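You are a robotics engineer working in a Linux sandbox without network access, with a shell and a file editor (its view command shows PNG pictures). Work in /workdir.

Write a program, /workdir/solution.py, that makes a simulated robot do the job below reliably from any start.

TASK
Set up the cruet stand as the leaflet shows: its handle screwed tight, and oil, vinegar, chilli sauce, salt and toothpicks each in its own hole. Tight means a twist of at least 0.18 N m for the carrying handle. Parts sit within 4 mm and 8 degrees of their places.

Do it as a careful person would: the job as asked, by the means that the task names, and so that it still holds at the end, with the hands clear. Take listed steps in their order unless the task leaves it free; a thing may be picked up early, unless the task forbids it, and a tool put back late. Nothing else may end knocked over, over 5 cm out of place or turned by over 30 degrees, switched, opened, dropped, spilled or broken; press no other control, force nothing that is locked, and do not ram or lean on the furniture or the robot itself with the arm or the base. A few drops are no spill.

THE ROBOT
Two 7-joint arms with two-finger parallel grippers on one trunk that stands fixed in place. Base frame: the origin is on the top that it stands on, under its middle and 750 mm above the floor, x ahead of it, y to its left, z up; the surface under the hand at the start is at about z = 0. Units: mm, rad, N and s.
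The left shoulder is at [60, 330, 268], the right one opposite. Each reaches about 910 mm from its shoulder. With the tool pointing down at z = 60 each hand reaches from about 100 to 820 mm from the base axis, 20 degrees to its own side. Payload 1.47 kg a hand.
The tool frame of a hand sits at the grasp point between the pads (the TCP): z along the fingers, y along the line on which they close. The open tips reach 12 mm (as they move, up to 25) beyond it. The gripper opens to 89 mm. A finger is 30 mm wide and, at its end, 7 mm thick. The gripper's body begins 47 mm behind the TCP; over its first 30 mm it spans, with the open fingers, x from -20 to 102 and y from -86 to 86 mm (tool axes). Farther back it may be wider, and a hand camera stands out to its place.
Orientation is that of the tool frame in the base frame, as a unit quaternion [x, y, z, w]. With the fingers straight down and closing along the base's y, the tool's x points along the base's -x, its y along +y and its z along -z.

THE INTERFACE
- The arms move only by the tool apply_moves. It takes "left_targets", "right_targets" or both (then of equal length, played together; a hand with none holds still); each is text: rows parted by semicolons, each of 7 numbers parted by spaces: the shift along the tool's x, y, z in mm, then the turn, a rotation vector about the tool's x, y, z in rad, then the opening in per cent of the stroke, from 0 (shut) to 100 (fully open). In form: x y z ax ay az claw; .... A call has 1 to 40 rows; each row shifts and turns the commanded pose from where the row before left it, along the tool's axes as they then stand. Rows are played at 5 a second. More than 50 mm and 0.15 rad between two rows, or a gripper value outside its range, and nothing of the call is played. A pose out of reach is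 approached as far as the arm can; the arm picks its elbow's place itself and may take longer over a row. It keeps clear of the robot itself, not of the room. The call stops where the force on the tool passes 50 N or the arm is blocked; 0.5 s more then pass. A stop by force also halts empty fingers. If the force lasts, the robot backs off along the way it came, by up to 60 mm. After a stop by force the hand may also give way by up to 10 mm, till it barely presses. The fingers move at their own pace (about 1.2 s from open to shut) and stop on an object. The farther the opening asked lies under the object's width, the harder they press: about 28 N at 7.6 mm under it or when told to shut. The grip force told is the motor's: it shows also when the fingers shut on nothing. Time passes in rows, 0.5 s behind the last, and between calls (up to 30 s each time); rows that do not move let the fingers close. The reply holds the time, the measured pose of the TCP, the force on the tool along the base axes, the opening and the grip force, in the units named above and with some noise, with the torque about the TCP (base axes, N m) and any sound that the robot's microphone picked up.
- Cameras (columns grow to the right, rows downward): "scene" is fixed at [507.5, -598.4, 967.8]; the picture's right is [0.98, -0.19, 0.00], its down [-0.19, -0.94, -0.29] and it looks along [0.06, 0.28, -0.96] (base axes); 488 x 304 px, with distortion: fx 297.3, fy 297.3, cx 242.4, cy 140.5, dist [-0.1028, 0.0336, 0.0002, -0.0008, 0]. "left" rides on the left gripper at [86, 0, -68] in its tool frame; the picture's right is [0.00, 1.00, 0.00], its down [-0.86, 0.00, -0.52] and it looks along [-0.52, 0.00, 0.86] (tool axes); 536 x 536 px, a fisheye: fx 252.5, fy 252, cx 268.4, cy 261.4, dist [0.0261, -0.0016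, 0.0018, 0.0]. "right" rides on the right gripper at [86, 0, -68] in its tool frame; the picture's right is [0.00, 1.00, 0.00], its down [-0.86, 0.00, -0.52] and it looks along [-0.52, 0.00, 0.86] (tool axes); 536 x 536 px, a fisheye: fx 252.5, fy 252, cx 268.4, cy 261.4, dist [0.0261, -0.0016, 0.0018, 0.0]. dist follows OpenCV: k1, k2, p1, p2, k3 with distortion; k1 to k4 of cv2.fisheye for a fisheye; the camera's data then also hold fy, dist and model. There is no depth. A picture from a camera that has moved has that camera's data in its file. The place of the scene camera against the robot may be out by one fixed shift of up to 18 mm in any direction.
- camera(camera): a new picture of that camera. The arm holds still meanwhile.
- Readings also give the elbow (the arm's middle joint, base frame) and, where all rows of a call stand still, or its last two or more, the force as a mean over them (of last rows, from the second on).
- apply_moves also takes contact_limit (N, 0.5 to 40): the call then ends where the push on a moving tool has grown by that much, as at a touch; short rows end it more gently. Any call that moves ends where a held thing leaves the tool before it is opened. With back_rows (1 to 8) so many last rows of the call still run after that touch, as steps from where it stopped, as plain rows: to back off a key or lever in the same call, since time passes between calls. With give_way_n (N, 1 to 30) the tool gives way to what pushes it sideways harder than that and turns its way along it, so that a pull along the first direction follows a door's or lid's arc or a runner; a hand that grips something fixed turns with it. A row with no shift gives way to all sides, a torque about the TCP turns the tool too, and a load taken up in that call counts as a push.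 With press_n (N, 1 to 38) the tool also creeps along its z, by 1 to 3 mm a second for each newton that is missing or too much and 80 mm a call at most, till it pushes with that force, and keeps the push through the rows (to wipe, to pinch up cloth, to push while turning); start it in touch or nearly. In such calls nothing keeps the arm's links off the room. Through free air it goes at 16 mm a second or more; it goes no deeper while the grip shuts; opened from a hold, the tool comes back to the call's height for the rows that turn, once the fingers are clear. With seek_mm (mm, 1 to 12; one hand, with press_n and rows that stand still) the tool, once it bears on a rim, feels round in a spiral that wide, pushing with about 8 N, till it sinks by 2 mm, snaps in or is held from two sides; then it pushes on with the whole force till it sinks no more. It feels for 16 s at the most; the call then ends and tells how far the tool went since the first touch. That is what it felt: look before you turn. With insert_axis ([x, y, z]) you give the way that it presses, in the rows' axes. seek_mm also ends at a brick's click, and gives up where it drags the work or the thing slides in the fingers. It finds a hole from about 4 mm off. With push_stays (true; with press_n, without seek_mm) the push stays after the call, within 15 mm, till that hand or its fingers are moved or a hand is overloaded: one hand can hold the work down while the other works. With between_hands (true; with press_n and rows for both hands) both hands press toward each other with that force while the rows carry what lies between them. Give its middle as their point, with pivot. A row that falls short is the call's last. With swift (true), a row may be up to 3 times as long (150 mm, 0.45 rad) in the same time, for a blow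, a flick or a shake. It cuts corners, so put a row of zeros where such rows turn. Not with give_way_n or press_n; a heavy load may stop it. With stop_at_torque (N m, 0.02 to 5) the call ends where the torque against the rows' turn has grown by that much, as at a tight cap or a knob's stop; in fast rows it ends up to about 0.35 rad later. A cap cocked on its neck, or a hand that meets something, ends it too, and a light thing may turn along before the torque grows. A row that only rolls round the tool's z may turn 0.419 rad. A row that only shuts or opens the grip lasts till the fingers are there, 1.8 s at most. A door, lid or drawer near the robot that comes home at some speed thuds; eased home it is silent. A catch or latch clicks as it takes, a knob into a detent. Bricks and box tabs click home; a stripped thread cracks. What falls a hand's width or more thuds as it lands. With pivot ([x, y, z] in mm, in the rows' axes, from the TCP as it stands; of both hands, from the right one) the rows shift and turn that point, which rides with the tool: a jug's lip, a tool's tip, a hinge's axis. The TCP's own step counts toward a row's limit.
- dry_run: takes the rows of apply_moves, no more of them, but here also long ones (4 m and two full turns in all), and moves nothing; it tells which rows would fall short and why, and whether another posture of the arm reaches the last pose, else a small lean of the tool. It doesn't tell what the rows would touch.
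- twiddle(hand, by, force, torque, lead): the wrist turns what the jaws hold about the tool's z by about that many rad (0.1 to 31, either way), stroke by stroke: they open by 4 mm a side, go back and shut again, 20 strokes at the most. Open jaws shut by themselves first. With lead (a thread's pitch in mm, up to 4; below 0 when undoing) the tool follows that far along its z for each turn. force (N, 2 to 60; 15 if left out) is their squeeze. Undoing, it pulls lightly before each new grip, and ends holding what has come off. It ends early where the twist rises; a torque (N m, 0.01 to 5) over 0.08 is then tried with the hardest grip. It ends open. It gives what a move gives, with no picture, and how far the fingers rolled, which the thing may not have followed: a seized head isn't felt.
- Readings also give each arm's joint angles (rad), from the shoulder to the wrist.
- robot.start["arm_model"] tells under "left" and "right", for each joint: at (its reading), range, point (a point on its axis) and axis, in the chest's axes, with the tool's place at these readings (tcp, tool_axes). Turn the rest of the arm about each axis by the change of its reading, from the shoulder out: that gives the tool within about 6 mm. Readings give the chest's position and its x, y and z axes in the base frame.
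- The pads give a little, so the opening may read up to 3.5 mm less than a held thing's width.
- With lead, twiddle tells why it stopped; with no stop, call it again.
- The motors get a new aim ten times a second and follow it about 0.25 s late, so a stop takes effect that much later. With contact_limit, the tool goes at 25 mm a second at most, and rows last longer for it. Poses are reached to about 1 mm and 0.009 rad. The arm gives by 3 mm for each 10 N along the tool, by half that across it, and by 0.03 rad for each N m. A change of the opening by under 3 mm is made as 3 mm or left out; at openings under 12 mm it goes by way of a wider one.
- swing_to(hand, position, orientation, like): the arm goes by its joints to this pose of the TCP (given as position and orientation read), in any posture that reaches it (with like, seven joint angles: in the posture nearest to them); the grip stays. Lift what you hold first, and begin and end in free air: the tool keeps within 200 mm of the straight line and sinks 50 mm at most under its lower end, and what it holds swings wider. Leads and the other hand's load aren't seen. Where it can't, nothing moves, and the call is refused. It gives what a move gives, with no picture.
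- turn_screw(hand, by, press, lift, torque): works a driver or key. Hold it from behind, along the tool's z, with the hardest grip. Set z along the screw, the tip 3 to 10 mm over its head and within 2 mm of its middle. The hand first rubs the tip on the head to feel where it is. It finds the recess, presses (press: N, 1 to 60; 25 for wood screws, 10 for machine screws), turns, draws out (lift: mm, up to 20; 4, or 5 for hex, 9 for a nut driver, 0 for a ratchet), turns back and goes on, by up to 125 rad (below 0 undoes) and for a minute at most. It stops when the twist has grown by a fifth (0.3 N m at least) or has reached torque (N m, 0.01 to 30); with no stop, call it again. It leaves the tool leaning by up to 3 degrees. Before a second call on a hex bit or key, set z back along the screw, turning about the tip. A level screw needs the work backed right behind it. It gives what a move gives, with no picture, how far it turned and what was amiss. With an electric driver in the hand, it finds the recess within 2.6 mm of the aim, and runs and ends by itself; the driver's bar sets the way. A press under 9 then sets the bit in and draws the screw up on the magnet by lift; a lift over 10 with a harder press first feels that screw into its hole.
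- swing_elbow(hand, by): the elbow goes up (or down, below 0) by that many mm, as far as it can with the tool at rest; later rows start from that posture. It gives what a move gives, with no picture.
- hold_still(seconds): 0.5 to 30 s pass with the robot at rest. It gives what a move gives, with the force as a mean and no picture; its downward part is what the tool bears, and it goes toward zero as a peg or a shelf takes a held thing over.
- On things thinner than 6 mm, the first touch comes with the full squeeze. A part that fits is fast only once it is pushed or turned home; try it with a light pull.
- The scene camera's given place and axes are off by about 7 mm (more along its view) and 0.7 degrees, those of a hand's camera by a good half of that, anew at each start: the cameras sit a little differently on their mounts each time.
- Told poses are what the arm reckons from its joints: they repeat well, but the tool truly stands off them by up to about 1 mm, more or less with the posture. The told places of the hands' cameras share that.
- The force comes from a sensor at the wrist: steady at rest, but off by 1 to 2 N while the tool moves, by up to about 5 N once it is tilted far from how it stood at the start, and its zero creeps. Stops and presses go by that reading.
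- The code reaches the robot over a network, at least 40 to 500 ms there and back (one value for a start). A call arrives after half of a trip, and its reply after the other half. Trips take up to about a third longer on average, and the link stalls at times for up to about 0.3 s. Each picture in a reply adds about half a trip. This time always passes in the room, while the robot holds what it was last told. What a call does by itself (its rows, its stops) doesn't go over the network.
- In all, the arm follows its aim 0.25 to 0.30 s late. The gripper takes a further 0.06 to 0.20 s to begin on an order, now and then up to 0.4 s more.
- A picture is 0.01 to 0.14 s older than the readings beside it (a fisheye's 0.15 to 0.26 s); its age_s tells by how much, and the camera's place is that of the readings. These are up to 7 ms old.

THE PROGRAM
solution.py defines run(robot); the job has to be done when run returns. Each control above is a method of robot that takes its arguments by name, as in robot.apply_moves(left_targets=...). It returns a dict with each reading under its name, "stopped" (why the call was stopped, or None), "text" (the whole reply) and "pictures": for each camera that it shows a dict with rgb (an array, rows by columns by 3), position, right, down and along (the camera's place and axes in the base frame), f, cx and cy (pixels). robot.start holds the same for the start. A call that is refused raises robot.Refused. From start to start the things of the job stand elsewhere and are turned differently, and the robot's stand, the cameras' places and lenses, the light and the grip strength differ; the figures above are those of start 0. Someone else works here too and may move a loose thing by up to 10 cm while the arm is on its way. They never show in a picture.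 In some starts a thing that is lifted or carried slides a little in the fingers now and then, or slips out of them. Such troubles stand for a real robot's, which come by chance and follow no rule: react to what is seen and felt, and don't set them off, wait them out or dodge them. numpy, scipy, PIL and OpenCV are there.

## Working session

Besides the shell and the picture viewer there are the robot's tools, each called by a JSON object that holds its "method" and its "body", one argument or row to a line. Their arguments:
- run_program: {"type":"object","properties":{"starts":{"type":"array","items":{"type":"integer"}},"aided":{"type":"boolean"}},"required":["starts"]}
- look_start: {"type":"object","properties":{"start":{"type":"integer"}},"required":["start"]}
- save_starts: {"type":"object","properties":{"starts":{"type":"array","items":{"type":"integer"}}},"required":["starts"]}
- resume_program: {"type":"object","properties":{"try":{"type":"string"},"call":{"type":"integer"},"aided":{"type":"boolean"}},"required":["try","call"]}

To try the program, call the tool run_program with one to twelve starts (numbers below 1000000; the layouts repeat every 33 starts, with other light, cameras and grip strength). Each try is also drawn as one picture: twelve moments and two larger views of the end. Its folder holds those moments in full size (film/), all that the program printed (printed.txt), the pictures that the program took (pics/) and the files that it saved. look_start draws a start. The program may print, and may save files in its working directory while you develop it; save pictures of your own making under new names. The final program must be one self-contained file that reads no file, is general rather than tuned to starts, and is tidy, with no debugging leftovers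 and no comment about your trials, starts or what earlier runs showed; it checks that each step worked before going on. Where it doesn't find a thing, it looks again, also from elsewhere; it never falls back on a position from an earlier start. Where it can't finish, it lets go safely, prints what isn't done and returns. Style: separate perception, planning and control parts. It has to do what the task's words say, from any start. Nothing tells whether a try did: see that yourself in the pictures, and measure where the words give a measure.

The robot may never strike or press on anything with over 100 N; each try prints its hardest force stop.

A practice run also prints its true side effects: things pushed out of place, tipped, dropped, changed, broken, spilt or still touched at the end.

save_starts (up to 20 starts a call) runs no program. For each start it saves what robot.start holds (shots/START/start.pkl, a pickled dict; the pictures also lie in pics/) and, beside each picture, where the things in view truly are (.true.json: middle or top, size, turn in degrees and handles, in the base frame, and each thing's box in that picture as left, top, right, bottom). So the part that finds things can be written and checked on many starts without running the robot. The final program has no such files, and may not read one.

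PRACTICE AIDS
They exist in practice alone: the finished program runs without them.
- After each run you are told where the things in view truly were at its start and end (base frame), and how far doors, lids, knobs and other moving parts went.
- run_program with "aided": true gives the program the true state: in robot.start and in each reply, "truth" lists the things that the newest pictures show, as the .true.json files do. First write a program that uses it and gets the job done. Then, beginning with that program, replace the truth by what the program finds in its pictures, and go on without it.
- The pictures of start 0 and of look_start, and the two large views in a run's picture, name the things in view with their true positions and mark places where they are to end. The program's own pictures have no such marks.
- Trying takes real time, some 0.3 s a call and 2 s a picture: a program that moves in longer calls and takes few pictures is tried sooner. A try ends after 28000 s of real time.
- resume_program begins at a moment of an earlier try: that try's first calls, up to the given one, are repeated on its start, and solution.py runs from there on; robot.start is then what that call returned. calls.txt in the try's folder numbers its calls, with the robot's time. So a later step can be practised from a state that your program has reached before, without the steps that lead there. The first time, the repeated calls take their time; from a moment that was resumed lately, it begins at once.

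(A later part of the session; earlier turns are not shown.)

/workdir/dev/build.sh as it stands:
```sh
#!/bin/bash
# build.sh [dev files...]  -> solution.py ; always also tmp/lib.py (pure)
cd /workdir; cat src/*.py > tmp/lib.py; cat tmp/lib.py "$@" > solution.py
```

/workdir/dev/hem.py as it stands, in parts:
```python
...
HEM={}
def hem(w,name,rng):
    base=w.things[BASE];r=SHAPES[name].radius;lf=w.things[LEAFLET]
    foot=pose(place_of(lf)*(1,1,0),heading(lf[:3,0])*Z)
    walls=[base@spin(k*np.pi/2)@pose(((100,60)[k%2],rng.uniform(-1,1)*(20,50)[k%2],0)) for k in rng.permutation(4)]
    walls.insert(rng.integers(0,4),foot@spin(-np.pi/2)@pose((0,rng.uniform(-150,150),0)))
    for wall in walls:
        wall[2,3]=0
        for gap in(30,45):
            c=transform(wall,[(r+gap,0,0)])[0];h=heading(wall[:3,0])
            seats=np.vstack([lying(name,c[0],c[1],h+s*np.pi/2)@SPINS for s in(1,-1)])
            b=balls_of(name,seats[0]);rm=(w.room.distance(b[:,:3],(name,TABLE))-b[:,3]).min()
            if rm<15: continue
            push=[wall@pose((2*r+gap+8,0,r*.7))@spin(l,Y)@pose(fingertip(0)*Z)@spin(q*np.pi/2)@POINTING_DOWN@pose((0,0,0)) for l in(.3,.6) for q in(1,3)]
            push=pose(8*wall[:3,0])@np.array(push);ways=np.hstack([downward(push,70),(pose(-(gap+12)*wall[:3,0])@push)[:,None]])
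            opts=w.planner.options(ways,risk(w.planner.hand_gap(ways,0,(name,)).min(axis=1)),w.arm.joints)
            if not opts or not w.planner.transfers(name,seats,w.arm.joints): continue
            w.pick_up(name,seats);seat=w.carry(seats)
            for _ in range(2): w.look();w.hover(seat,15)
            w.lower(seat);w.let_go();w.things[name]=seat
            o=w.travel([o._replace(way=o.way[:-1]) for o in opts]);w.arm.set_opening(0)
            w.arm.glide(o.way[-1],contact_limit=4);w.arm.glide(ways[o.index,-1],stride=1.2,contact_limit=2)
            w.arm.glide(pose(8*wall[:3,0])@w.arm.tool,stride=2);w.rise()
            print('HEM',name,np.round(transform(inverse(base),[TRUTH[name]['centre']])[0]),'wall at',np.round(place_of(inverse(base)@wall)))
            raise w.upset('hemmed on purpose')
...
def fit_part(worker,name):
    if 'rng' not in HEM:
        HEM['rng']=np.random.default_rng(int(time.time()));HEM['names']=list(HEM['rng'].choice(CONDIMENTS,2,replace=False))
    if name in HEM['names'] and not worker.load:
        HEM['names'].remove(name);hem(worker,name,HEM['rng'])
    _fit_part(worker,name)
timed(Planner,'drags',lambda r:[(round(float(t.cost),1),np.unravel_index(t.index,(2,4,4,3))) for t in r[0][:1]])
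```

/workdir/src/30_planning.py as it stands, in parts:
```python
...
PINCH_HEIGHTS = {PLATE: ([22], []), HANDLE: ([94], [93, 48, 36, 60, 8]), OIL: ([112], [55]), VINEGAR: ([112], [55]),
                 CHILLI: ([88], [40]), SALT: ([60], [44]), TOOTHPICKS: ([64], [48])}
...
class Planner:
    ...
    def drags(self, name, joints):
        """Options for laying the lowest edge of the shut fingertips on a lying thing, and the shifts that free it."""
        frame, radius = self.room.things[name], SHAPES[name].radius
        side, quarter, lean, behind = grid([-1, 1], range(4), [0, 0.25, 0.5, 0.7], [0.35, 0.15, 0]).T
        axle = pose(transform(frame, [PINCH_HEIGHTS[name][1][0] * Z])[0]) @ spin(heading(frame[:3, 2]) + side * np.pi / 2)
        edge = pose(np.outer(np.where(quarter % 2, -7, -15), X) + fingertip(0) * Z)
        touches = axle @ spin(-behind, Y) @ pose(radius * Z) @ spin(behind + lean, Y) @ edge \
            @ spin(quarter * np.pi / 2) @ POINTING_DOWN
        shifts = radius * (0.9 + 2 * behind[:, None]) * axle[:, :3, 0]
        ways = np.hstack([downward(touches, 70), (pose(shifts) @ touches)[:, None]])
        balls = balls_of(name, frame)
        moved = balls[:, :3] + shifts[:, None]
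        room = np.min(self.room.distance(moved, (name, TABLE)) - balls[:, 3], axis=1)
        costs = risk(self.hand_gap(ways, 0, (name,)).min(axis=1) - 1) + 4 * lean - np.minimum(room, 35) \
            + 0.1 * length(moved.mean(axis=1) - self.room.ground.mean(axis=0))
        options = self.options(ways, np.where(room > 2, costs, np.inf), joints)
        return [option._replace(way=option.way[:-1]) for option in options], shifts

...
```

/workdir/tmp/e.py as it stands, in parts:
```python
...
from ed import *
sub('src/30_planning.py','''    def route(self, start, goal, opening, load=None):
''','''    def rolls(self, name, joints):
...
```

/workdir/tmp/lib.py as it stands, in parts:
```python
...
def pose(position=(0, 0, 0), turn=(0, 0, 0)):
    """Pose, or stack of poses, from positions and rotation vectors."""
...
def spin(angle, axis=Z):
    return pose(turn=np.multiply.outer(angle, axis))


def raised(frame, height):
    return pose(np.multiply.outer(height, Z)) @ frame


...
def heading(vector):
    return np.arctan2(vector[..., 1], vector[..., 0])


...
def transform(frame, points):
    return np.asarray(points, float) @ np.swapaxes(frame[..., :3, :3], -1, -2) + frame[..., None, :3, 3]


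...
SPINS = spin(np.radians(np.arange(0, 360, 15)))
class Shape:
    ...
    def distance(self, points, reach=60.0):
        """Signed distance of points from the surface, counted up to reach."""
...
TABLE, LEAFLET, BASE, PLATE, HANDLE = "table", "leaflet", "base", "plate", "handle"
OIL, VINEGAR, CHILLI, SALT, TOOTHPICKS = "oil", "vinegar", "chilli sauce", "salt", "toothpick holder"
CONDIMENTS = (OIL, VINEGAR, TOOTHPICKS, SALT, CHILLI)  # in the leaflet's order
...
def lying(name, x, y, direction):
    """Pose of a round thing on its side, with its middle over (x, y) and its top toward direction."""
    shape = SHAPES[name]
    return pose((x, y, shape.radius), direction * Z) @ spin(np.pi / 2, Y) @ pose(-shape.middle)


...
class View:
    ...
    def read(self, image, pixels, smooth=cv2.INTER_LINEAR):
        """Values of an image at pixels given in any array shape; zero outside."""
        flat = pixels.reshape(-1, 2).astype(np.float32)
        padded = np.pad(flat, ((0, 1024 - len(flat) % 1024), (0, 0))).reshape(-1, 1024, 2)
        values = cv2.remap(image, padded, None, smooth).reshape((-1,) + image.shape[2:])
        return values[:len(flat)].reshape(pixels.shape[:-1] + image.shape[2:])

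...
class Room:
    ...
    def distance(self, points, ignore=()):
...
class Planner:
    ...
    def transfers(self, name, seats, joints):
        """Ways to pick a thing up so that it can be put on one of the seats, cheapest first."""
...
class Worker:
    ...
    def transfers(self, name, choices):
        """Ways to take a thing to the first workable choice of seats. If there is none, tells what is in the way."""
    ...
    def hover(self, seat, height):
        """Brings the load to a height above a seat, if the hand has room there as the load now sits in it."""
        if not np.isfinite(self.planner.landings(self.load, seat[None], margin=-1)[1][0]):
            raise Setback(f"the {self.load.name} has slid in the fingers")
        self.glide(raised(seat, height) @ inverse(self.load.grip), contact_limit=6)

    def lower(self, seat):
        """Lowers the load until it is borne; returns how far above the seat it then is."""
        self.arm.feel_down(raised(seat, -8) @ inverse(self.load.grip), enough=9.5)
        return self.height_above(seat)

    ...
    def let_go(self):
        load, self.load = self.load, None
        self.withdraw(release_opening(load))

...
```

{"method": "run_program", "body": {
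  "starts": [1,4,7,10,13,16],
  "aided": true
}}

```text
start 1: the program ran to its end; ended at 1013 s after 494 calls; force stops 0; side effects: none; picture: runs/042_start1/film.png
truly, at the start (base frame, mm): cruet base middle [510.0, 390.0, 37.0], turned -37.0 degrees; cruet plate middle [680.0, 254.0, 10.0], turned -133.0 degrees; olive oil cruet middle [304.0, 374.0, 63.0], turned -42.0 degrees; vinegar cruet middle [462.0, 262.0, 63.0], turned 38.0 degrees; chilli sauce cruet middle [430.0, 522.0, 48.0], turned -154.0 degrees; salt shaker middle [355.0, 501.0, 35.0], turned -110.0 degrees; toothpick holder middle [433.0, 623.0, 38.0], turned 96.0 degrees; carrying handle middle [380.0, 302.0, 14.0], turned -155.0 degrees; leaflet middle [271.0, 88.0, 133.0], turned 130.0 degrees
truly, at the end (base frame, mm): cruet base middle [512.0, 391.0, 37.0], turned -33.0 degrees; cruet plate middle [513.0, 391.0, 52.0], turned -33.0 degrees; olive oil cruet middle [483.0, 441.0, 77.0], turned -28.0 degrees; vinegar cruet middle [570.0, 384.0, 77.0], turned -114.0 degrees; chilli sauce cruet middle [494.0, 361.0, 62.0], turned -23.0 degrees; salt shaker middle [449.0, 395.0, 49.0], turned 66.0 degrees; toothpick holder middle [543.0, 335.0, 52.0], turned -52.0 degrees; carrying handle middle [512.0, 391.0, 117.0], turned -150.0 degrees; leaflet middle [271.0, 88.0, 133.0], turned 130.0 degrees
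Setback: the oil is not in the fingers.
HEM vinegar [128. 237.  23.] wall at [133. 257.   1.]
Setback: hemmed on purpose.
Setback: the vinegar lies where the fingers can't get round it.
All parts are in their places. The handle is tight, at 0.26 N m.

start 4: the program ran to its end; ended at 663 s after 351 calls; force stops 0; side effects: none; picture: runs/042_start4/film.png
truly, at the start (base frame, mm): cruet base middle [429.0, -304.0, 37.0], turned 44.0 degrees; cruet plate middle [294.0, -480.0, 10.0], turned 115.0 degrees; olive oil cruet middle [600.0, -186.0, 63.0], turned 15.0 degrees; vinegar cruet middle [407.0, -156.0, 63.0], turned -152.0 degrees; chilli sauce cruet middle [712.0, -283.0, 48.0], turned -150.0 degrees; salt shaker middle [456.0, -53.0, 35.0], turned -148.0 degrees; toothpick holder middle [728.0, -179.0, 38.0], turned 71.0 degrees; carrying handle middle [627.0, -338.0, 14.0], turned 84.0 degrees; leaflet middle [229.0, -41.0, 133.0], turned 39.0 degrees
truly, at the end (base frame, mm): cruet base middle [427.0, -303.0, 37.0], turned 46.0 degrees; cruet plate middle [426.0, -303.0, 52.0], turned 46.0 degrees; olive oil cruet middle [372.0, -324.0, 77.0], turned -13.0 degrees; vinegar cruet middle [444.0, -250.0, 77.0], turned -106.0 degrees; chilli sauce cruet middle [452.0, -328.0, 62.0], turned -72.0 degrees; salt shaker middle [411.0, -366.0, 49.0], turned -148.0 degrees; toothpick holder middle [488.0, -286.0, 52.0], turned -93.0 degrees; carrying handle middle [427.0, -303.0, 117.0], turned -114.0 degrees; leaflet middle [229.0, -41.0, 133.0], turned 39.0 degrees
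All parts are in their places. The handle is tight, at 0.28 N m.

start 7: the program ran to its end; ended at 1108 s after 584 calls; force stops 0; side effects: none; picture: runs/042_start7/film.png
truly, at the start (base frame, mm): cruet base middle [450.0, -296.0, 37.0], turned 69.0 degrees; cruet plate middle [401.0, -591.0, 10.0], turned -128.0 degrees; olive oil cruet middle [564.0, -110.0, 63.0], turned -36.0 degrees; vinegar cruet middle [725.0, -313.0, 63.0], turned -162.0 degrees; chilli sauce cruet middle [673.0, -176.0, 48.0], turned 87.0 degrees; salt shaker middle [602.0, -369.0, 35.0], turned 162.0 degrees; toothpick holder middle [585.0, -440.0, 38.0], turned 138.0 degrees; carrying handle middle [616.0, -233.0, 14.0], turned 131.0 degrees; leaflet middle [289.0, -87.0, 133.0], turned 41.0 degrees
truly, at the end (base frame, mm): cruet base middle [448.0, -294.0, 37.0], turned 71.0 degrees; cruet plate middle [448.0, -294.0, 52.0], turned -109.0 degrees; olive oil cruet middle [487.0, -253.0, 77.0], turned -40.0 degrees; vinegar cruet middle [454.0, -350.0, 77.0], turned -178.0 degrees; chilli sauce cruet middle [414.0, -282.0, 62.0], turned -128.0 degrees; salt shaker middle [436.0, -231.0, 49.0], turned -106.0 degrees; toothpick holder middle [400.0, -336.0, 52.0], turned -112.0 degrees; carrying handle middle [448.0, -294.0, 117.0], turned -120.0 degrees; leaflet middle [289.0, -87.0, 133.0], turned 41.0 degrees
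slid in the fingers.
Setback: the handle has shifted too far in the fingers.
HEM vinegar [-124.   -1.   22.] wall at [-100.   -7.   -0.]
Setback: hemmed on purpose.
Setback: the vinegar lies where the fingers can't get round it.
Setback: the vinegar has shifted too far in the fingers.
Setback: the chilli sauce is not in the fingers.
All parts are in their places. The handle is tight, at 0.26 N m.

start 10: the program ran to its end; ended at 1112 s after 534 calls; force stops 0; side effects: none; picture: runs/042_start10/film.png
truly, at the start (base frame, mm): cruet base middle [467.0, 325.0, 37.0], turned 135.0 degrees; cruet plate middle [692.0, 263.0, 10.0], turned -144.0 degrees; olive oil cruet middle [292.0, 569.0, 63.0], turned 177.0 degrees; vinegar cruet middle [597.0, 415.0, 63.0], turned -99.0 degrees; chilli sauce cruet middle [347.0, 454.0, 48.0], turned -165.0 degrees; salt shaker middle [399.0, 634.0, 35.0], turned 171.0 degrees; toothpick holder middle [394.0, 497.0, 38.0], turned -94.0 degrees; carrying handle middle [575.0, 116.0, 14.0], turned -106.0 degrees; leaflet middle [257.0, 85.0, 133.0], turned 118.0 degrees
truly, at the end (base frame, mm): cruet base middle [466.0, 325.0, 37.0], turned 136.0 degrees; cruet plate middle [466.0, 325.0, 52.0], turned -44.0 degrees; olive oil cruet middle [445.0, 377.0, 77.0], turned 86.0 degrees; vinegar cruet middle [520.0, 305.0, 77.0], turned -99.0 degrees; chilli sauce cruet middle [441.0, 300.0, 62.0], turned 45.0 degrees; salt shaker middle [404.0, 341.0, 49.0], turned -107.0 degrees; toothpick holder middle [484.0, 264.0, 52.0], turned 116.0 degrees; carrying handle middle [466.0, 325.0, 117.0], turned 16.0 degrees; leaflet middle [257.0, 85.0, 133.0], turned 118.0 degrees
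Setback: the handle is no longer where it was.
HEM oil [ 42. 176.  24.] wall at [ 42. 197.   2.]
Setback: hemmed on purpose.
Setback: the oil lies where the fingers can't get round it.
Setback: the oil lies where the fingers can't get round it.
Setback: the vinegar is not in the fingers.
All parts are in their places. The handle is tight, at 0.26 N m.

start 13: the program ran to its end; ended at 1296 s after 634 calls; force stops 0; side effects: none; picture: runs/042_start13/film.png
truly, at the start (base frame, mm): cruet base middle [392.0, -316.0, 37.0], turned 130.0 degrees; cruet plate middle [357.0, -533.0, 10.0], turned -30.0 degrees; olive oil cruet middle [678.0, -181.0, 63.0], turned -141.0 degrees; vinegar cruet middle [440.0, -148.0, 63.0], turned 73.0 degrees; chilli sauce cruet middle [644.0, -236.0, 48.0], turned 47.0 degrees; salt shaker middle [552.0, -144.0, 35.0], turned -9.0 degrees; toothpick holder middle [519.0, -427.0, 38.0], turned -162.0 degrees; carrying handle middle [568.0, -289.0, 14.0], turned 25.0 degrees; leaflet middle [311.0, -38.0, 133.0], turned 43.0 degrees
truly, at the end (base frame, mm): cruet base middle [391.0, -318.0, 37.0], turned 135.0 degrees; cruet plate middle [391.0, -318.0, 52.0], turned -45.0 degrees; olive oil cruet middle [372.0, -265.0, 77.0], turned 81.0 degrees; vinegar cruet middle [444.0, -338.0, 77.0], turned 27.0 degrees; chilli sauce cruet middle [366.0, -343.0, 62.0], turned -14.0 degrees; salt shaker middle [329.0, -301.0, 49.0], turned -78.0 degrees; toothpick holder middle [409.0, -380.0, 52.0], turned 153.0 degrees; carrying handle middle [391.0, -318.0, 117.0], turned -90.0 degrees; leaflet middle [311.0, -38.0, 133.0], turned 43.0 degrees
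Setback: the plate is not in the fingers.
Setback: the oil is not in the fingers.
Setback: the vinegar is not in the fingers.
Setback: the vinegar is not in the fingers.
Setback: the salt is not in the fingers.
All parts are in their places. The handle is tight, at 0.26 N m.

start 16: the program ran to its end; ended at 764 s after 421 calls; force stops 0; side effects: none; picture: runs/042_start16/film.png
truly, at the start (base frame, mm): cruet base middle [467.0, -325.0, 37.0], turned 45.0 degrees; cruet plate middle [362.0, -544.0, 10.0], turned 107.0 degrees; olive oil cruet middle [568.0, -68.0, 63.0], turned -55.0 degrees; vinegar cruet middle [564.0, -182.0, 63.0], turned 14.0 degrees; chilli sauce cruet middle [754.0, -191.0, 48.0], turned -107.0 degrees; salt shaker middle [701.0, -291.0, 35.0], turned -129.0 degrees; toothpick holder middle [614.0, -332.0, 38.0], turned -146.0 degrees; carrying handle middle [574.0, -426.0, 14.0], turned 14.0 degrees; leaflet middle [284.0, -115.0, 133.0], turned 37.0 degrees
truly, at the end (base frame, mm): cruet base middle [467.0, -324.0, 37.0], turned 41.0 degrees; cruet plate middle [467.0, -324.0, 52.0], turned -139.0 degrees; olive oil cruet middle [521.0, -308.0, 77.0], turned -155.0 degrees; vinegar cruet middle [443.0, -377.0, 77.0], turned -96.0 degrees; chilli sauce cruet middle [444.0, -297.0, 62.0], turned -157.0 degrees; salt shaker middle [488.0, -263.0, 49.0], turned -149.0 degrees; toothpick holder middle [405.0, -338.0, 52.0], turned -140.0 degrees; carrying handle middle [467.0, -324.0, 117.0], turned 166.0 degrees; leaflet middle [284.0, -115.0, 133.0], turned 37.0 degrees
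Setback: the plate is no longer where it was.
Setback: the handle is not in the fingers.
All parts are in their places. The handle is tight, at 0.27 N m.
```

```bash
cd /workdir && for s in 1 7 10; do echo "--- $s"; grep -v "^ fit\|swing\|^ route\|mount" runs/042_start$s/log.txt | grep -A9 "^ drags" | cut -c1-200 | sed "s/'insert_axis': \[[^]]*\]//"; done; echo; grep -B7 "not in the fingers" runs/042_start13/log.txt | grep -v "^ route" | cut -c1-170
```

```text
--- 1
 drags 0.2s [(-1.4, (np.int64(1), np.int64(1), np.int64(3), np.int64(0)))]
  #318 672s apply {'contact_limit': 4} p [274.6, 272.1, 67.7] w 0.0/22 F [-1.1, -2.7, -0.6] Tz -0.14  
  #319 674s apply {'press_n': 3, } p [275.3, 273.0, 65.1] w 0.0/23 F [-1.6, -2.1, 6.3] Tz -0.15  
  #320 680s apply {'press_n': 3, } p [303.1, 293.9, 64.6] w 0.0/23 F [-0.2, -3.1, 1.9] Tz -0.14  
  #321 682s apply  p [302.6, 293.4, 73.9] w 0.0/23 F [-1.0, -3.0, -0.9] Tz -0.17  
  #322 687s apply {'contact_limit': 10} p [302.1, 293.9, 180.1] w 0.0/23 F [-1.0, -2.7, -0.8] Tz -0.14  
 == survey
     colour 0.33
 == take_hold vinegar
 transfers 4.0s [(17.8, 47, 56), (17.8, 47, 56)]
--- 7
 drags 0.3s [(-3.1, (np.int64(0), np.int64(3), np.int64(3), np.int64(0)))]
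  #352 697s apply {'contact_limit': 4} p [403.6, -412.6, 68.4] w 0.0/20 F [0.6, 0.3, -0.8] Tz 0.05  
  #353 698s apply {'press_n': 3, } p [403.5, -412.7, 65.3] w 0.0/20 F [-0.9, 0.7, 6.1] Tz 0.05  
  #354 705s apply {'press_n': 3, } p [400.1, -448.8, 64.4] w 0.0/20 F [0.5, 0.1, 1.2] Tz 0.05  
  #355 707s apply  p [399.6, -448.3, 73.8] w 0.0/20 F [0.6, 0.3, -1.2] Tz 0.04  
  #356 712s apply {'contact_limit': 10} p [399.8, -447.6, 180.0] w 0.0/20 F [0.6, 0.1, -1.1] Tz 0.04  
 == survey
 == take_hold vinegar
 transfers 6.4s [(19.5, 47, 56), (19.6, 47, 56)]
  #380 765s apply  p [403.8, -432.5, 180.2] w 56.0/0 F [0.1, 0.2, -1.1] Tz 0.04  
--- 10
 drags 0.3s [(7.6, (np.int64(1), np.int64(1), np.int64(2), np.int64(0)))]
  #273 600s apply {'contact_limit': 4} p [310.0, 237.5, 68.2] w 0.0/23 F [-0.8, -0.6, -0.3] Tz -0.01  
  #274 602s apply {'press_n': 3, } p [310.5, 237.7, 65.7] w 0.0/23 F [-2.7, 0.0, 7.1] Tz 0.03  
  #275 609s apply {'press_n': 3, } p [345.8, 244.4, 65.9] w 0.0/23 F [-0.9, -0.5, -0.5] Tz -0.01  
  #276 611s apply  p [345.8, 244.8, 75.8] w 0.0/23 F [-1.0, -0.5, -0.7] Tz -0.01  
  #277 616s apply {'contact_limit': 10} p [345.9, 244.0, 180.0] w 0.0/22 F [-1.0, -0.5, -0.4] Tz 0.0  
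 == survey
 == take_hold oil
 transfers 2.3s []
 transfers 2.5s []
--
 drags 0.4s [(-3.8, (np.int64(1), np.int64(1), np.int64(1), np.int64(0)))]
  #301 682s apply {'contact_limit': 4} p [321.0, 240.0, 69.1] w 0.0/23 F [-0.4, -0.5, -0.3] Tz 0.01  
  #302 684s apply {'press_n': 3, } p [321.4, 240.0, 67.3] w 0.0/23 F [-1.5, -0.4, 3.3] Tz 0.03  
  #303 691s apply {'press_n': 3, } p [357.8, 247.6, 67.9] w 0.0/22 F [-0.1, 0.6, 2.0] Tz -0.02  
  #304 693s apply  p [356.9, 247.2, 77.7] w 0.0/23 F [-0.3, -0.2, -0.5] Tz 0.0  
  #305 698s apply {'contact_limit': 10} p [357.4, 247.0, 179.3] w 0.0/23 F [-0.4, -0.2, -0.5] Tz 0.0  
 == survey
 == take_hold oil
 transfers 1.8s [(8.3, 47, 75), (8.4, 35, 75)]
  #328 749s apply  p [350.8, 241.5, 180.0] w 74.9/0 F [0.7, -1.1, -1.4] Tz 0.08  

  #49 112s apply {'contact_limit': 6} p [391.6, -317.4, 121.7] w 22.0/28 F [0.4, 0.0, -1.1] Tz 0.01  
 fit21 plate: [ 391.4 -317.4   81.7] yaw -50.3 lean 0.2 moved [ 0.4  0.1 -0.3] sup 0.87/222 err [ 0.4 -1.5 -0.3] truetilt 0
  #52 114s apply {'contact_limit': 6} p [392.7, -317.6, 122.1] w 22.0/28 F [-0.1, 0.1, -1.0] Tz 0.0  
 == lower
  #53 116s apply {'contact_limit': 4} p [392.7, -317.3, 109.7] w 0.0/20 F [-0.2, 0.3, 0.0] Tz 0.0 STOP stopped in row 6 (right hand): the held thing left the tool; the co
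  #54 118s apply {'contact_limit': 4} p [392.6, -317.5, 98.5] w 0.0/21 F [-0.2, 0.2, 1.0] Tz 0.01 STOP stopped in row 7 (right hand): touch; the commanded pose now lies o
  #55 119s apply {'contact_limit': 4} p [392.7, -317.6, 98.4] w 0.0/21 F [-0.1, -0.1, 0.5] Tz 0.01 STOP stopped in row 2 (right hand): touch; the commanded pose now lies 
Setback: the plate is not in the fingers.
--
  #254 508s apply  p [678.1, -181.5, 194.6] w 21.6/28 F [-0.3, 0.4, -1.6] Tz 0.0  
 fit159 oil: [ 678.  -181.5   71.5] yaw 0.1 lean 0.5 moved [0.7 0.5 1.5] sup 0.80/88 err [ 0.2 -0.1  1.1] truetilt 0
 == insert
 == carry
 JUMP salt [552.0, -144.0, 35.0] -> [524.0, -42.0, 17.0] tilt 90 held ['oil', 'handle']
  #257 512s swing  p [592.9, -191.4, 259.5] w 0.0/16 F [-0.3, 0.3, 0.0] Tz 0.0 dq 0.05 q [ 0.2  0.2  0.   1.6  0.   1.2 -1.1] STOP stopped (right hand): the held thing le
Setback: the oil is not in the fingers.
--
  #365 740s apply  p [440.5, -149.0, 195.0] w 51.6/0 F [-0.3, 0.5, 0.0] Tz 0.01  
 fit312 vinegar: [ 440.2 -148.4   -0.3] yaw 0.5 lean 0.0 moved [-0.   0.3  0. ] sup 0.72/113 err [ 0.2 -0.5 -0.7] truetilt 0
  #368 743s apply {'contact_limit': 6} p [440.2, -148.7, 169.8] w 51.6/0 F [-0.2, 0.4, 0.1] Tz 0.0  
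 fit315 vinegar: [ 440.4 -148.5   -0.2] yaw 0.5 lean 0.0 moved [ 0.2 -0.1  0.1] sup 0.81/113 err [ 0.4 -0.6 -0.6] truetilt 0
  #371 747s apply {'contact_limit': 4} p [440.8, -148.4, 124.7] w 51.6/0 F [-0.1, 0.5, 0.0] Tz 0.0  
  #372 749s apply  p [440.4, -148.1, 124.5] w 21.6/27 F [-0.3, 0.6, -0.1] Tz 0.0  
  #373 751s apply  p [440.6, -148.4, 171.4] w 0.0/20 F [-0.3, 0.7, 0.0] Tz 0.0 STOP stopped in row 5 (right hand): the held thing left the tool; the comma 
Setback: the vinegar is not in the fingers.
--
 fit327 salt: [504.7  -3.4  17.1] yaw -18.2 lean 90.0 moved [-0.1 -0.3 -0. ] sup 0.49/83 err [ 2.8 -1.6  0.1] truetilt 90
  #399 802s apply {'contact_limit': 6} p [444.1, -149.7, 170.3] w 52.0/0 F [0.0, 0.5, 0.1] Tz 0.01  
 fit328 vinegar: [ 444.2 -149.6   -0.1] yaw -0.0 lean 0.0 moved [0.2 0.  0. ] sup 0.79/111 err [ 0.2 -0.6 -0.4] truetilt 0
 fit331 salt: [505.   -3.2  17.1] yaw -18.3 lean 90.0 moved [ 0.2 -0.2 -0. ] sup 0.50/82 err [ 3.  -1.5  0.1] truetilt 90
  #402 806s apply {'contact_limit': 4} p [444.3, -149.5, 125.0] w 52.0/0 F [-0.1, 0.4, 0.0] Tz 0.01  
  #403 807s apply  p [444.2, -149.6, 125.0] w 21.6/28 F [-0.3, 0.5, 0.1] Tz 0.01  
  #404 809s apply  p [444.4, -149.3, 186.8] w 0.0/20 F [0.0, 0.6, 0.0] Tz -0.01 STOP stopped in row 6 (right hand): the held thing left the tool; the comma 
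Setback: the vinegar is not in the fingers.
--
 fit466 salt: [505.2  -3.1  18.4] yaw -18.7 lean 90.3 moved [ 0.5  0.6 -0. ] sup 0.52/88 err [ 3.2 -1.6  1.2] truetilt 90
  #511 1058s apply {'contact_limit': 6} p [551.2, -23.4, 76.8] w 63.6/0 F [1.4, 1.3, -0.9] Tz 0.22  
 fit468 salt: [505.3  -2.8  17. ] yaw -18.4 lean 90.0 moved [ 0.2  0.3 -0. ] sup 0.47/91 err [ 3.4 -1.1  0. ] truetilt 90
 fit469 salt: [505.3  -3.2  18.1] yaw -18.1 lean 90.2 moved [ 0.7  0.4 -0.2] sup 0.53/91 err [ 3.4 -1.3  1. ] truetilt 90
  #514 1063s apply {'contact_limit': 4} p [551.5, -23.0, 33.6] w 63.6/0 F [1.4, 1.2, -0.1] Tz 0.22 STOP stopped in row 3 (right hand): touch; the commanded pose now lies 
  #515 1065s apply  p [551.4, -23.4, 33.5] w 34.0/28 F [1.6, 1.1, -0.6] Tz 0.23  
  #516 1067s apply  p [551.1, -22.8, 152.2] w 0.0/12 F [1.4, 1.3, -1.2] Tz 0.21 STOP stopped in row 11 (right hand): the held thing left the tool; the comm 
Setback: the salt is not in the fingers.
```

```bash
cd /workdir && for r in 020 025 027 028 029 030 031 033 035 042; do echo -n "$r: "; for d in runs/${r}_start*; do [ -f $d/log.txt ] && echo -n "${d##*start}=$(grep -c 'not in the fingers' $d/log.txt) "; done; echo; done; echo -n "037: ";for d in runs/037_*; do echo -n "${d##*start}=$(grep -c 'not in the fingers' $d/printed.txt) "; done
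```

```text
020: 66=0 69=0 74=0 77=0 86=0 87=0 91=1 95=0 
025: 
027: 132=3 133=5 134=3 135=3 136=1 137=2 
028: 136=3 138=2 139=2 140=2 141=2 142=1 144=2 145=2 
029: 142=0 
030: 146=0 147=0 148=1 149=0 150=0 151=0 152=2 153=1 154=1 155=0 156=0 157=0 
031: 158=0 159=3 160=1 161=0 162=0 163=0 164=0 165=2 166=2 167=1 168=0 169=3 
033: 170=1 171=1 172=1 173=0 174=0 175=0 177=0 178=1 193=0 199=2 202=2 
035: 143=0 209=0 242=0 275=0 
042: 1=1 10=1 13=5 16=1 4=0 7=1 
037: 330=0 331=0 333=0 336=0 339=2 342=3 345=0 348=6 351=0 354=0 357=2 360=0 
```

```bash
cd /workdir && python - <<'EOF'
p='src/30_planning.py';s=open(p).read()
s=s.replace('''        axle = pose(transform(frame, [PINCH_HEIGHTS[name][1][0] * Z])[0]) @ spin(heading(frame[:3, 2]) + side * np.pi / 2)
''','''        waist = transform(frame, [PINCH_HEIGHTS[name][1][0] * Z])[0]
        axle = pose(waist) @ spin(heading(frame[:3, 2]) + side * np.pi / 2)  # its x is the way of the drag
''')
open(p,'w').write(s)
p='dev/hem.py';s=open(p).read()
s=s.replace("for gap in(30,45):","for gap in(30,50,75):").replace("rng.integers(0,4),foot","rng.integers(2,5),foot").replace("list(HEM['rng'].choice(CONDIMENTS,2,replace=False))","[SALT,TOOTHPICKS,CHILLI]").replace("stride=1.2,contact_limit=2","stride=2,contact_limit=2").replace("np.unravel_index(t.index,(2,4,4,3))","[int(i) for i in np.unravel_index(t.index,(2,4,4,3))]")
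s=s.replace("            if rm<15: continue\n","            if rm<15 or (w.room.ground@wall[:3,0]).max()+60<c@wall[:3,0]: continue\n")
open(p,'w').write(s)
EOF
dev/build.sh dev/trace.py dev/hem.py; python -c "import solution" && echo ok; awk 'length>120{print FILENAME": "FNR}' src/*
```

```text
ok
```

{"method": "run_program", "body": {
  "starts": [2,5,8,11,14,17],
  "aided": true
}}

```text
start 2: the program ran to its end; ended at 792 s after 342 calls; force stops 0; side effects: none; picture: runs/043_start2/film.png
truly, at the start (base frame, mm): cruet base middle [458.0, 342.0, 37.0], turned -55.0 degrees; cruet plate middle [613.0, 198.0, 10.0], turned 55.0 degrees; olive oil cruet middle [419.0, 606.0, 63.0], turned -162.0 degrees; vinegar cruet middle [302.0, 319.0, 63.0], turned -140.0 degrees; chilli sauce cruet middle [272.0, 429.0, 48.0], turned -143.0 degrees; salt shaker middle [355.0, 474.0, 35.0], turned -159.0 degrees; toothpick holder middle [658.0, 419.0, 38.0], turned -71.0 degrees; carrying handle middle [517.0, 522.0, 14.0], turned 171.0 degrees; leaflet middle [307.0, 58.0, 133.0], turned 132.0 degrees
truly, at the end (base frame, mm): cruet base middle [458.0, 343.0, 37.0], turned -52.0 degrees; cruet plate middle [458.0, 344.0, 52.0], turned 128.0 degrees; olive oil cruet middle [472.0, 289.0, 77.0], turned 70.0 degrees; vinegar cruet middle [407.0, 371.0, 77.0], turned -42.0 degrees; chilli sauce cruet middle [486.0, 366.0, 62.0], turned -120.0 degrees; salt shaker middle [519.0, 319.0, 49.0], turned 58.0 degrees; toothpick holder middle [449.0, 407.0, 52.0], turned -139.0 degrees; carrying handle middle [458.0, 343.0, 117.0], turned 158.0 degrees; leaflet middle [307.0, 58.0, 133.0], turned 132.0 degrees
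All parts are in their places. The handle is tight, at 0.27 N m.

start 5: the program ran to its end; ended at 626 s after 351 calls; force stops 0; side effects: none; picture: runs/043_start5/film.png
truly, at the start (base frame, mm): cruet base middle [484.0, -249.0, 37.0], turned -61.0 degrees; cruet plate middle [267.0, -414.0, 10.0], turned -129.0 degrees; olive oil cruet middle [755.0, -282.0, 63.0], turned -174.0 degrees; vinegar cruet middle [672.0, -232.0, 63.0], turned 174.0 degrees; chilli sauce cruet middle [633.0, -356.0, 48.0], turned 122.0 degrees; salt shaker middle [436.0, -429.0, 35.0], turned -118.0 degrees; toothpick holder middle [637.0, -153.0, 38.0], turned 157.0 degrees; carrying handle middle [586.0, -421.0, 14.0], turned -31.0 degrees; leaflet middle [256.0, -76.0, 133.0], turned 61.0 degrees
truly, at the end (base frame, mm): cruet base middle [483.0, -250.0, 37.0], turned -61.0 degrees; cruet plate middle [484.0, -250.0, 52.0], turned -62.0 degrees; olive oil cruet middle [480.0, -194.0, 77.0], turned 106.0 degrees; vinegar cruet middle [528.0, -283.0, 77.0], turned 97.0 degrees; chilli sauce cruet middle [453.0, -268.0, 62.0], turned 59.0 degrees; salt shaker middle [429.0, -216.0, 49.0], turned -148.0 degrees; toothpick holder middle [482.0, -314.0, 52.0], turned 155.0 degrees; carrying handle middle [483.0, -250.0, 117.0], turned -76.0 degrees; leaflet middle [256.0, -76.0, 133.0], turned 61.0 degrees
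All parts are in their places. The handle is tight, at 0.28 N m.

start 8: the program ran to its end; ended at 790 s after 373 calls; force stops 0; side effects: none; picture: runs/043_start8/film.png
truly, at the start (base frame, mm): cruet base middle [434.0, -267.0, 37.0], turned 68.0 degrees; cruet plate middle [271.0, -498.0, 10.0], turned 138.0 degrees; olive oil cruet middle [721.0, -331.0, 63.0], turned -158.0 degrees; vinegar cruet middle [575.0, -442.0, 63.0], turned 109.0 degrees; chilli sauce cruet middle [613.0, -66.0, 48.0], turned 42.0 degrees; salt shaker middle [664.0, -168.0, 35.0], turned -150.0 degrees; toothpick holder middle [353.0, -412.0, 38.0], turned -115.0 degrees; carrying handle middle [669.0, -309.0, 14.0], turned 21.0 degrees; leaflet middle [253.0, -71.0, 133.0], turned 51.0 degrees
truly, at the end (base frame, mm): cruet base middle [436.0, -268.0, 37.0], turned 68.0 degrees; cruet plate middle [436.0, -269.0, 52.0], turned -112.0 degrees; olive oil cruet middle [477.0, -230.0, 77.0], turned -168.0 degrees; vinegar cruet middle [440.0, -325.0, 77.0], turned 13.0 degrees; chilli sauce cruet middle [403.0, -256.0, 62.0], turned -38.0 degrees; salt shaker middle [427.0, -205.0, 49.0], turned 172.0 degrees; toothpick holder middle [387.0, -309.0, 52.0], turned -3.0 degrees; carrying handle middle [436.0, -268.0, 117.0], turned -88.0 degrees; leaflet middle [253.0, -71.0, 133.0], turned 51.0 degrees
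Setback: the handle had to be laid in the open first.
All parts are in their places. The handle is tight, at 0.28 N m.

start 11: the program ran to its end; ended at 851 s after 443 calls; force stops 0; side effects: none; picture: runs/043_start11/film.png
truly, at the start (base frame, mm): cruet base middle [300.0, 460.0, 37.0], turned 180.0 degrees; cruet plate middle [537.0, 472.0, 10.0], turned 12.0 degrees; olive oil cruet middle [179.0, 571.0, 63.0], turned -61.0 degrees; vinegar cruet middle [65.0, 501.0, 63.0], turned -177.0 degrees; chilli sauce cruet middle [219.0, 334.0, 48.0], turned 147.0 degrees; salt shaker middle [390.0, 345.0, 35.0], turned 1.0 degrees; toothpick holder middle [103.0, 584.0, 38.0], turned 58.0 degrees; carrying handle middle [309.0, 615.0, 14.0], turned 88.0 degrees; leaflet middle [293.0, 145.0, 133.0], turned -177.0 degrees
truly, at the end (base frame, mm): cruet base middle [302.0, 460.0, 37.0], turned -173.0 degrees; cruet plate middle [303.0, 460.0, 52.0], turned 7.0 degrees; olive oil cruet middle [248.0, 479.0, 77.0], turned 142.0 degrees; vinegar cruet middle [351.0, 489.0, 77.0], turned -116.0 degrees; chilli sauce cruet middle [308.0, 425.0, 62.0], turned 64.0 degrees; salt shaker middle [251.0, 421.0, 49.0], turned 145.0 degrees; toothpick holder middle [361.0, 435.0, 52.0], turned -86.0 degrees; carrying handle middle [302.0, 460.0, 117.0], turned 22.0 degrees; leaflet middle [293.0, 145.0, 133.0], turned -177.0 degrees
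Setback: the vinegar has shifted too far in the fingers.
Setback: something is in the way of the vinegar.
Setback: the vinegar has shifted too far in the fingers.
Setback: the vinegar is not in the fingers.
All parts are in their places. The handle is tight, at 0.27 N m.

start 14: the program ran to its end; ended at 829 s after 420 calls; force stops 0; side effects: none; picture: runs/043_start14/film.png
truly, at the start (base frame, mm): cruet base middle [435.0, -216.0, 37.0], turned -145.0 degrees; cruet plate middle [365.0, -515.0, 10.0], turned -144.0 degrees; olive oil cruet middle [628.0, -349.0, 63.0], turned -29.0 degrees; vinegar cruet middle [594.0, -268.0, 63.0], turned 40.0 degrees; chilli sauce cruet middle [546.0, -386.0, 48.0], turned 39.0 degrees; salt shaker middle [485.0, -334.0, 35.0], turned 157.0 degrees; toothpick holder middle [719.0, -272.0, 38.0], turned -87.0 degrees; carrying handle middle [306.0, -347.0, 14.0], turned -125.0 degrees; leaflet middle [215.0, -56.0, 133.0], turned 45.0 degrees
truly, at the end (base frame, mm): cruet base middle [434.0, -214.0, 37.0], turned -149.0 degrees; cruet plate middle [434.0, -214.0, 52.0], turned -149.0 degrees; olive oil cruet middle [490.0, -207.0, 77.0], turned -100.0 degrees; vinegar cruet middle [402.0, -262.0, 77.0], turned 117.0 degrees; chilli sauce cruet middle [415.0, -184.0, 62.0], turned -111.0 degrees; salt shaker middle [465.0, -157.0, 49.0], turned 128.0 degrees; toothpick holder middle [369.0, -216.0, 52.0], turned -178.0 degrees; carrying handle middle [434.0, -214.0, 117.0], turned 75.0 degrees; leaflet middle [215.0, -56.0, 133.0], turned 45.0 degrees
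All parts are in their places. The handle is tight, at 0.23 N m.

start 17: the program ran to its end; ended at 790 s after 441 calls; force stops 0; side effects: none; picture: runs/043_start17/film.png
truly, at the start (base frame, mm): cruet base middle [453.0, -222.0, 37.0], turned -48.0 degrees; cruet plate middle [278.0, -272.0, 10.0], turned 139.0 degrees; olive oil cruet middle [568.0, -71.0, 63.0], turned -139.0 degrees; vinegar cruet middle [461.0, -59.0, 63.0], turned -129.0 degrees; chilli sauce cruet middle [612.0, -153.0, 48.0], turned 167.0 degrees; salt shaker middle [552.0, -347.0, 35.0], turned 60.0 degrees; toothpick holder middle [582.0, -200.0, 38.0], turned -40.0 degrees; carrying handle middle [423.0, -460.0, 14.0], turned 16.0 degrees; leaflet middle [204.0, -35.0, 133.0], turned 45.0 degrees
truly, at the end (base frame, mm): cruet base middle [455.0, -222.0, 37.0], turned -49.0 degrees; cruet plate middle [455.0, -222.0, 52.0], turned 131.0 degrees; olive oil cruet middle [471.0, -277.0, 77.0], turned -154.0 degrees; vinegar cruet middle [401.0, -198.0, 77.0], turned 169.0 degrees; chilli sauce cruet middle [482.0, -199.0, 62.0], turned -135.0 degrees; salt shaker middle [516.0, -244.0, 49.0], turned 117.0 degrees; toothpick holder middle [443.0, -159.0, 52.0], turned -59.0 degrees; carrying handle middle [455.0, -222.0, 117.0], turned -20.0 degrees; leaflet middle [204.0, -35.0, 133.0], turned 45.0 degrees
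Setback: the plate is not in the fingers.
Setback: the chilli sauce is not in the fingers.
All parts are in their places. The handle is tight, at 0.28 N m.
```

```bash
cd /workdir && python - <<'EOF'
p='dev/hem.py';s=open(p).read()
s=s.replace("seats=np.vstack([lying(name,c[0],c[1],h+s*np.pi/2)@SPINS for s in(1,-1)])","seats=raised(np.vstack([lying(name,c[0],c[1],h+s*np.pi/2)@SPINS for s in(1,-1)]),12)")
s=s.replace("w.hover(seat,15)\n            w.lower(seat);w.let_go();w.things[name]=seat","w.hover(seat,2)\n            w.let_go();w.things[name]=raised(seat,-12)")
s=s.replace("rm=(w.room.distance(b[:,:3],(name,TABLE))","rm=(w.room.distance(b[:,:3]-(0,0,12),(name,TABLE))")
s=s.replace("            if not opts or not w.planner.transfers(name,seats,w.arm.joints): continue","            if not opts or not w.planner.transfers(name,seats,w.arm.joints): print(' nohem',len(opts));continue")
open(p,'w').write(s)
EOF
grep -c "^ transfers" runs/043_start5/log.txt; grep "^ transfers" runs/043_start5/log.txt | tail -12; dev/build.sh dev/trace.py dev/hem.py; python -c "import solution" && echo ok
```

```text
29
 transfers 1.9s []
 transfers 0.7s [(8.0, 0, 64), (8.0, 0, 64)]
 transfers 1.8s []
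 transfers 2.0s []
 transfers 1.8s []
 transfers 2.1s []
 transfers 2.0s []
 transfers 1.9s []
 transfers 2.4s []
 transfers 2.6s []
 transfers 2.5s []
 transfers 1.5s [(8.9, 12, 52), (8.9, 12, 52)]
ok
```

{"method": "run_program", "body": {
  "starts": [5,14,20,23],
  "aided": true
}}

```text
start 5: the program ran to its end; ended at 1694 s after 879 calls; force stops 0; side effects: none; picture: runs/044_start5/film.png
truly, at the start (base frame, mm): cruet base middle [484.0, -249.0, 37.0], turned -61.0 degrees; cruet plate middle [267.0, -414.0, 10.0], turned -129.0 degrees; olive oil cruet middle [755.0, -282.0, 63.0], turned -174.0 degrees; vinegar cruet middle [672.0, -232.0, 63.0], turned 174.0 degrees; chilli sauce cruet middle [633.0, -356.0, 48.0], turned 122.0 degrees; salt shaker middle [436.0, -429.0, 35.0], turned -118.0 degrees; toothpick holder middle [637.0, -153.0, 38.0], turned 157.0 degrees; carrying handle middle [586.0, -421.0, 14.0], turned -31.0 degrees; leaflet middle [256.0, -76.0, 133.0], turned 61.0 degrees
truly, at the end (base frame, mm): cruet base middle [483.0, -251.0, 37.0], turned -62.0 degrees; cruet plate middle [483.0, -251.0, 52.0], turned -62.0 degrees; olive oil cruet middle [479.0, -195.0, 77.0], turned 94.0 degrees; vinegar cruet middle [528.0, -287.0, 77.0], turned 99.0 degrees; chilli sauce cruet middle [451.0, -267.0, 62.0], turned -35.0 degrees; salt shaker middle [429.0, -216.0, 49.0], turned -105.0 degrees; toothpick holder middle [481.0, -316.0, 52.0], turned 31.0 degrees; carrying handle middle [483.0, -251.0, 117.0], turned -73.0 degrees; leaflet middle [256.0, -76.0, 133.0], turned 61.0 degrees
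e salt lies where the fingers can't get round it.
HEM chilli sauce [ 51. -79.  16.] wall at [ 49. -60.   0.]
Setback: hemmed on purpose.
Setback: the chilli sauce lies where the fingers can't get round it.
Setback: the chilli sauce lies where the fingers can't get round it.
Setback: the chilli sauce had to be laid in the open first.
All parts are in their places. The handle is tight, at 0.27 N m.

start 14: the program ran to its end; ended at 1351 s after 627 calls; force stops 0; side effects: none; picture: runs/044_start14/film.png
truly, at the start (base frame, mm): cruet base middle [435.0, -216.0, 37.0], turned -145.0 degrees; cruet plate middle [365.0, -515.0, 10.0], turned -144.0 degrees; olive oil cruet middle [628.0, -349.0, 63.0], turned -29.0 degrees; vinegar cruet middle [594.0, -268.0, 63.0], turned 40.0 degrees; chilli sauce cruet middle [546.0, -386.0, 48.0], turned 39.0 degrees; salt shaker middle [485.0, -334.0, 35.0], turned 157.0 degrees; toothpick holder middle [719.0, -272.0, 38.0], turned -87.0 degrees; carrying handle middle [306.0, -347.0, 14.0], turned -125.0 degrees; leaflet middle [215.0, -56.0, 133.0], turned 45.0 degrees
truly, at the end (base frame, mm): cruet base middle [434.0, -217.0, 37.0], turned -146.0 degrees; cruet plate middle [434.0, -216.0, 52.0], turned -146.0 degrees; olive oil cruet middle [490.0, -207.0, 77.0], turned -142.0 degrees; vinegar cruet middle [404.0, -267.0, 77.0], turned 101.0 degrees; chilli sauce cruet middle [546.0, -386.0, 48.0], turned 39.0 degrees; salt shaker middle [485.0, -334.0, 35.0], turned 157.0 degrees; toothpick holder middle [211.0, -229.0, 14.0], turned -45.0 degrees; carrying handle middle [434.0, -217.0, 117.0], turned 77.0 degrees
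othpick holder lies where the fingers can't get round it.
Setback: the toothpick holder lies where the fingers can't get round it.
Setback: the toothpick holder lies where the fingers can't get round it.
Setback: the toothpick holder lies where the fingers can't get round it.
Giving up: the toothpick holder lies where the fingers can't get round it.
Not done: toothpick holder, salt, chilli sauce.

start 20: the program ran to its end; ended at 1254 s after 558 calls; force stops 0; side effects: none; picture: runs/044_start20/film.png
truly, at the start (base frame, mm): cruet base middle [374.0, 342.0, 37.0], turned 141.0 degrees; cruet plate middle [658.0, 263.0, 10.0], turned -8.0 degrees; olive oil cruet middle [227.0, 434.0, 63.0], turned -173.0 degrees; vinegar cruet middle [332.0, 538.0, 63.0], turned 154.0 degrees; chilli sauce cruet middle [346.0, 625.0, 48.0], turned -95.0 degrees; salt shaker middle [499.0, 470.0, 35.0], turned 38.0 degrees; toothpick holder middle [433.0, 501.0, 38.0], turned -115.0 degrees; carrying handle middle [426.0, 595.0, 14.0], turned -170.0 degrees; leaflet middle [298.0, 53.0, 133.0], turned 124.0 degrees
truly, at the end (base frame, mm): cruet base middle [373.0, 341.0, 37.0], turned 140.0 degrees; cruet plate middle [373.0, 341.0, 52.0], turned -41.0 degrees; olive oil cruet middle [349.0, 391.0, 77.0], turned -90.0 degrees; vinegar cruet middle [427.0, 324.0, 77.0], turned 22.0 degrees; chilli sauce cruet middle [346.0, 625.0, 48.0], turned -95.0 degrees; salt shaker middle [499.0, 470.0, 35.0], turned 38.0 degrees; toothpick holder middle [468.0, 235.0, 14.0], turned 140.0 degrees; carrying handle middle [373.0, 341.0, 117.0], turned -166.0 degrees; leaflet middle [298.0, 53.0, 133.0], turned 124.0 degrees
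 the fingers can't get round it.
Setback: the toothpick holder is no longer where it was.
Setback: the toothpick holder lies where the fingers can't get round it.
Setback: the toothpick holder lies where the fingers can't get round it.
Setback: the toothpick holder is no longer where it was.
Giving up: the toothpick holder is no longer where it was.
Not done: toothpick holder, salt, chilli sauce.

start 23: the program ran to its end; ended at 1541 s after 689 calls; force stops 0; side effects: none; picture: runs/044_start23/film.png
truly, at the start (base frame, mm): cruet base middle [477.0, 237.0, 37.0], turned -5.0 degrees; cruet plate middle [728.0, 259.0, 10.0], turned 129.0 degrees; olive oil cruet middle [250.0, 354.0, 63.0], turned 98.0 degrees; vinegar cruet middle [389.0, 395.0, 63.0], turned -4.0 degrees; chilli sauce cruet middle [313.0, 551.0, 48.0], turned 11.0 degrees; salt shaker middle [385.0, 572.0, 35.0], turned -127.0 degrees; toothpick holder middle [289.0, 427.0, 38.0], turned -60.0 degrees; carrying handle middle [484.0, 487.0, 14.0], turned 48.0 degrees; leaflet middle [280.0, 74.0, 133.0], turned 143.0 degrees
truly, at the end (base frame, mm): cruet base middle [480.0, 238.0, 37.0], turned -1.0 degrees; cruet plate middle [480.0, 238.0, 52.0], turned 179.0 degrees; olive oil cruet middle [531.0, 215.0, 77.0], turned 37.0 degrees; vinegar cruet middle [428.0, 215.0, 77.0], turned 39.0 degrees; chilli sauce cruet middle [313.0, 551.0, 48.0], turned 11.0 degrees; salt shaker middle [385.0, 572.0, 35.0], turned -127.0 degrees; toothpick holder middle [366.0, 241.0, 14.0], turned 179.0 degrees; carrying handle middle [480.0, 238.0, 117.0], turned 12.0 degrees; leaflet middle [280.0, 74.0, 133.0], turned 143.0 degrees
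e seen.
Setback: the toothpick holder lies where the fingers can't get round it.
Setback: the toothpick holder is no longer where it was.
Setback: the toothpick holder is nowhere to be seen.
Setback: the toothpick holder is nowhere to be seen.
Setback: the toothpick holder is nowhere to be seen.
Giving up: the toothpick holder is nowhere to be seen.
Not done: toothpick holder, salt, chilli sauce.
```

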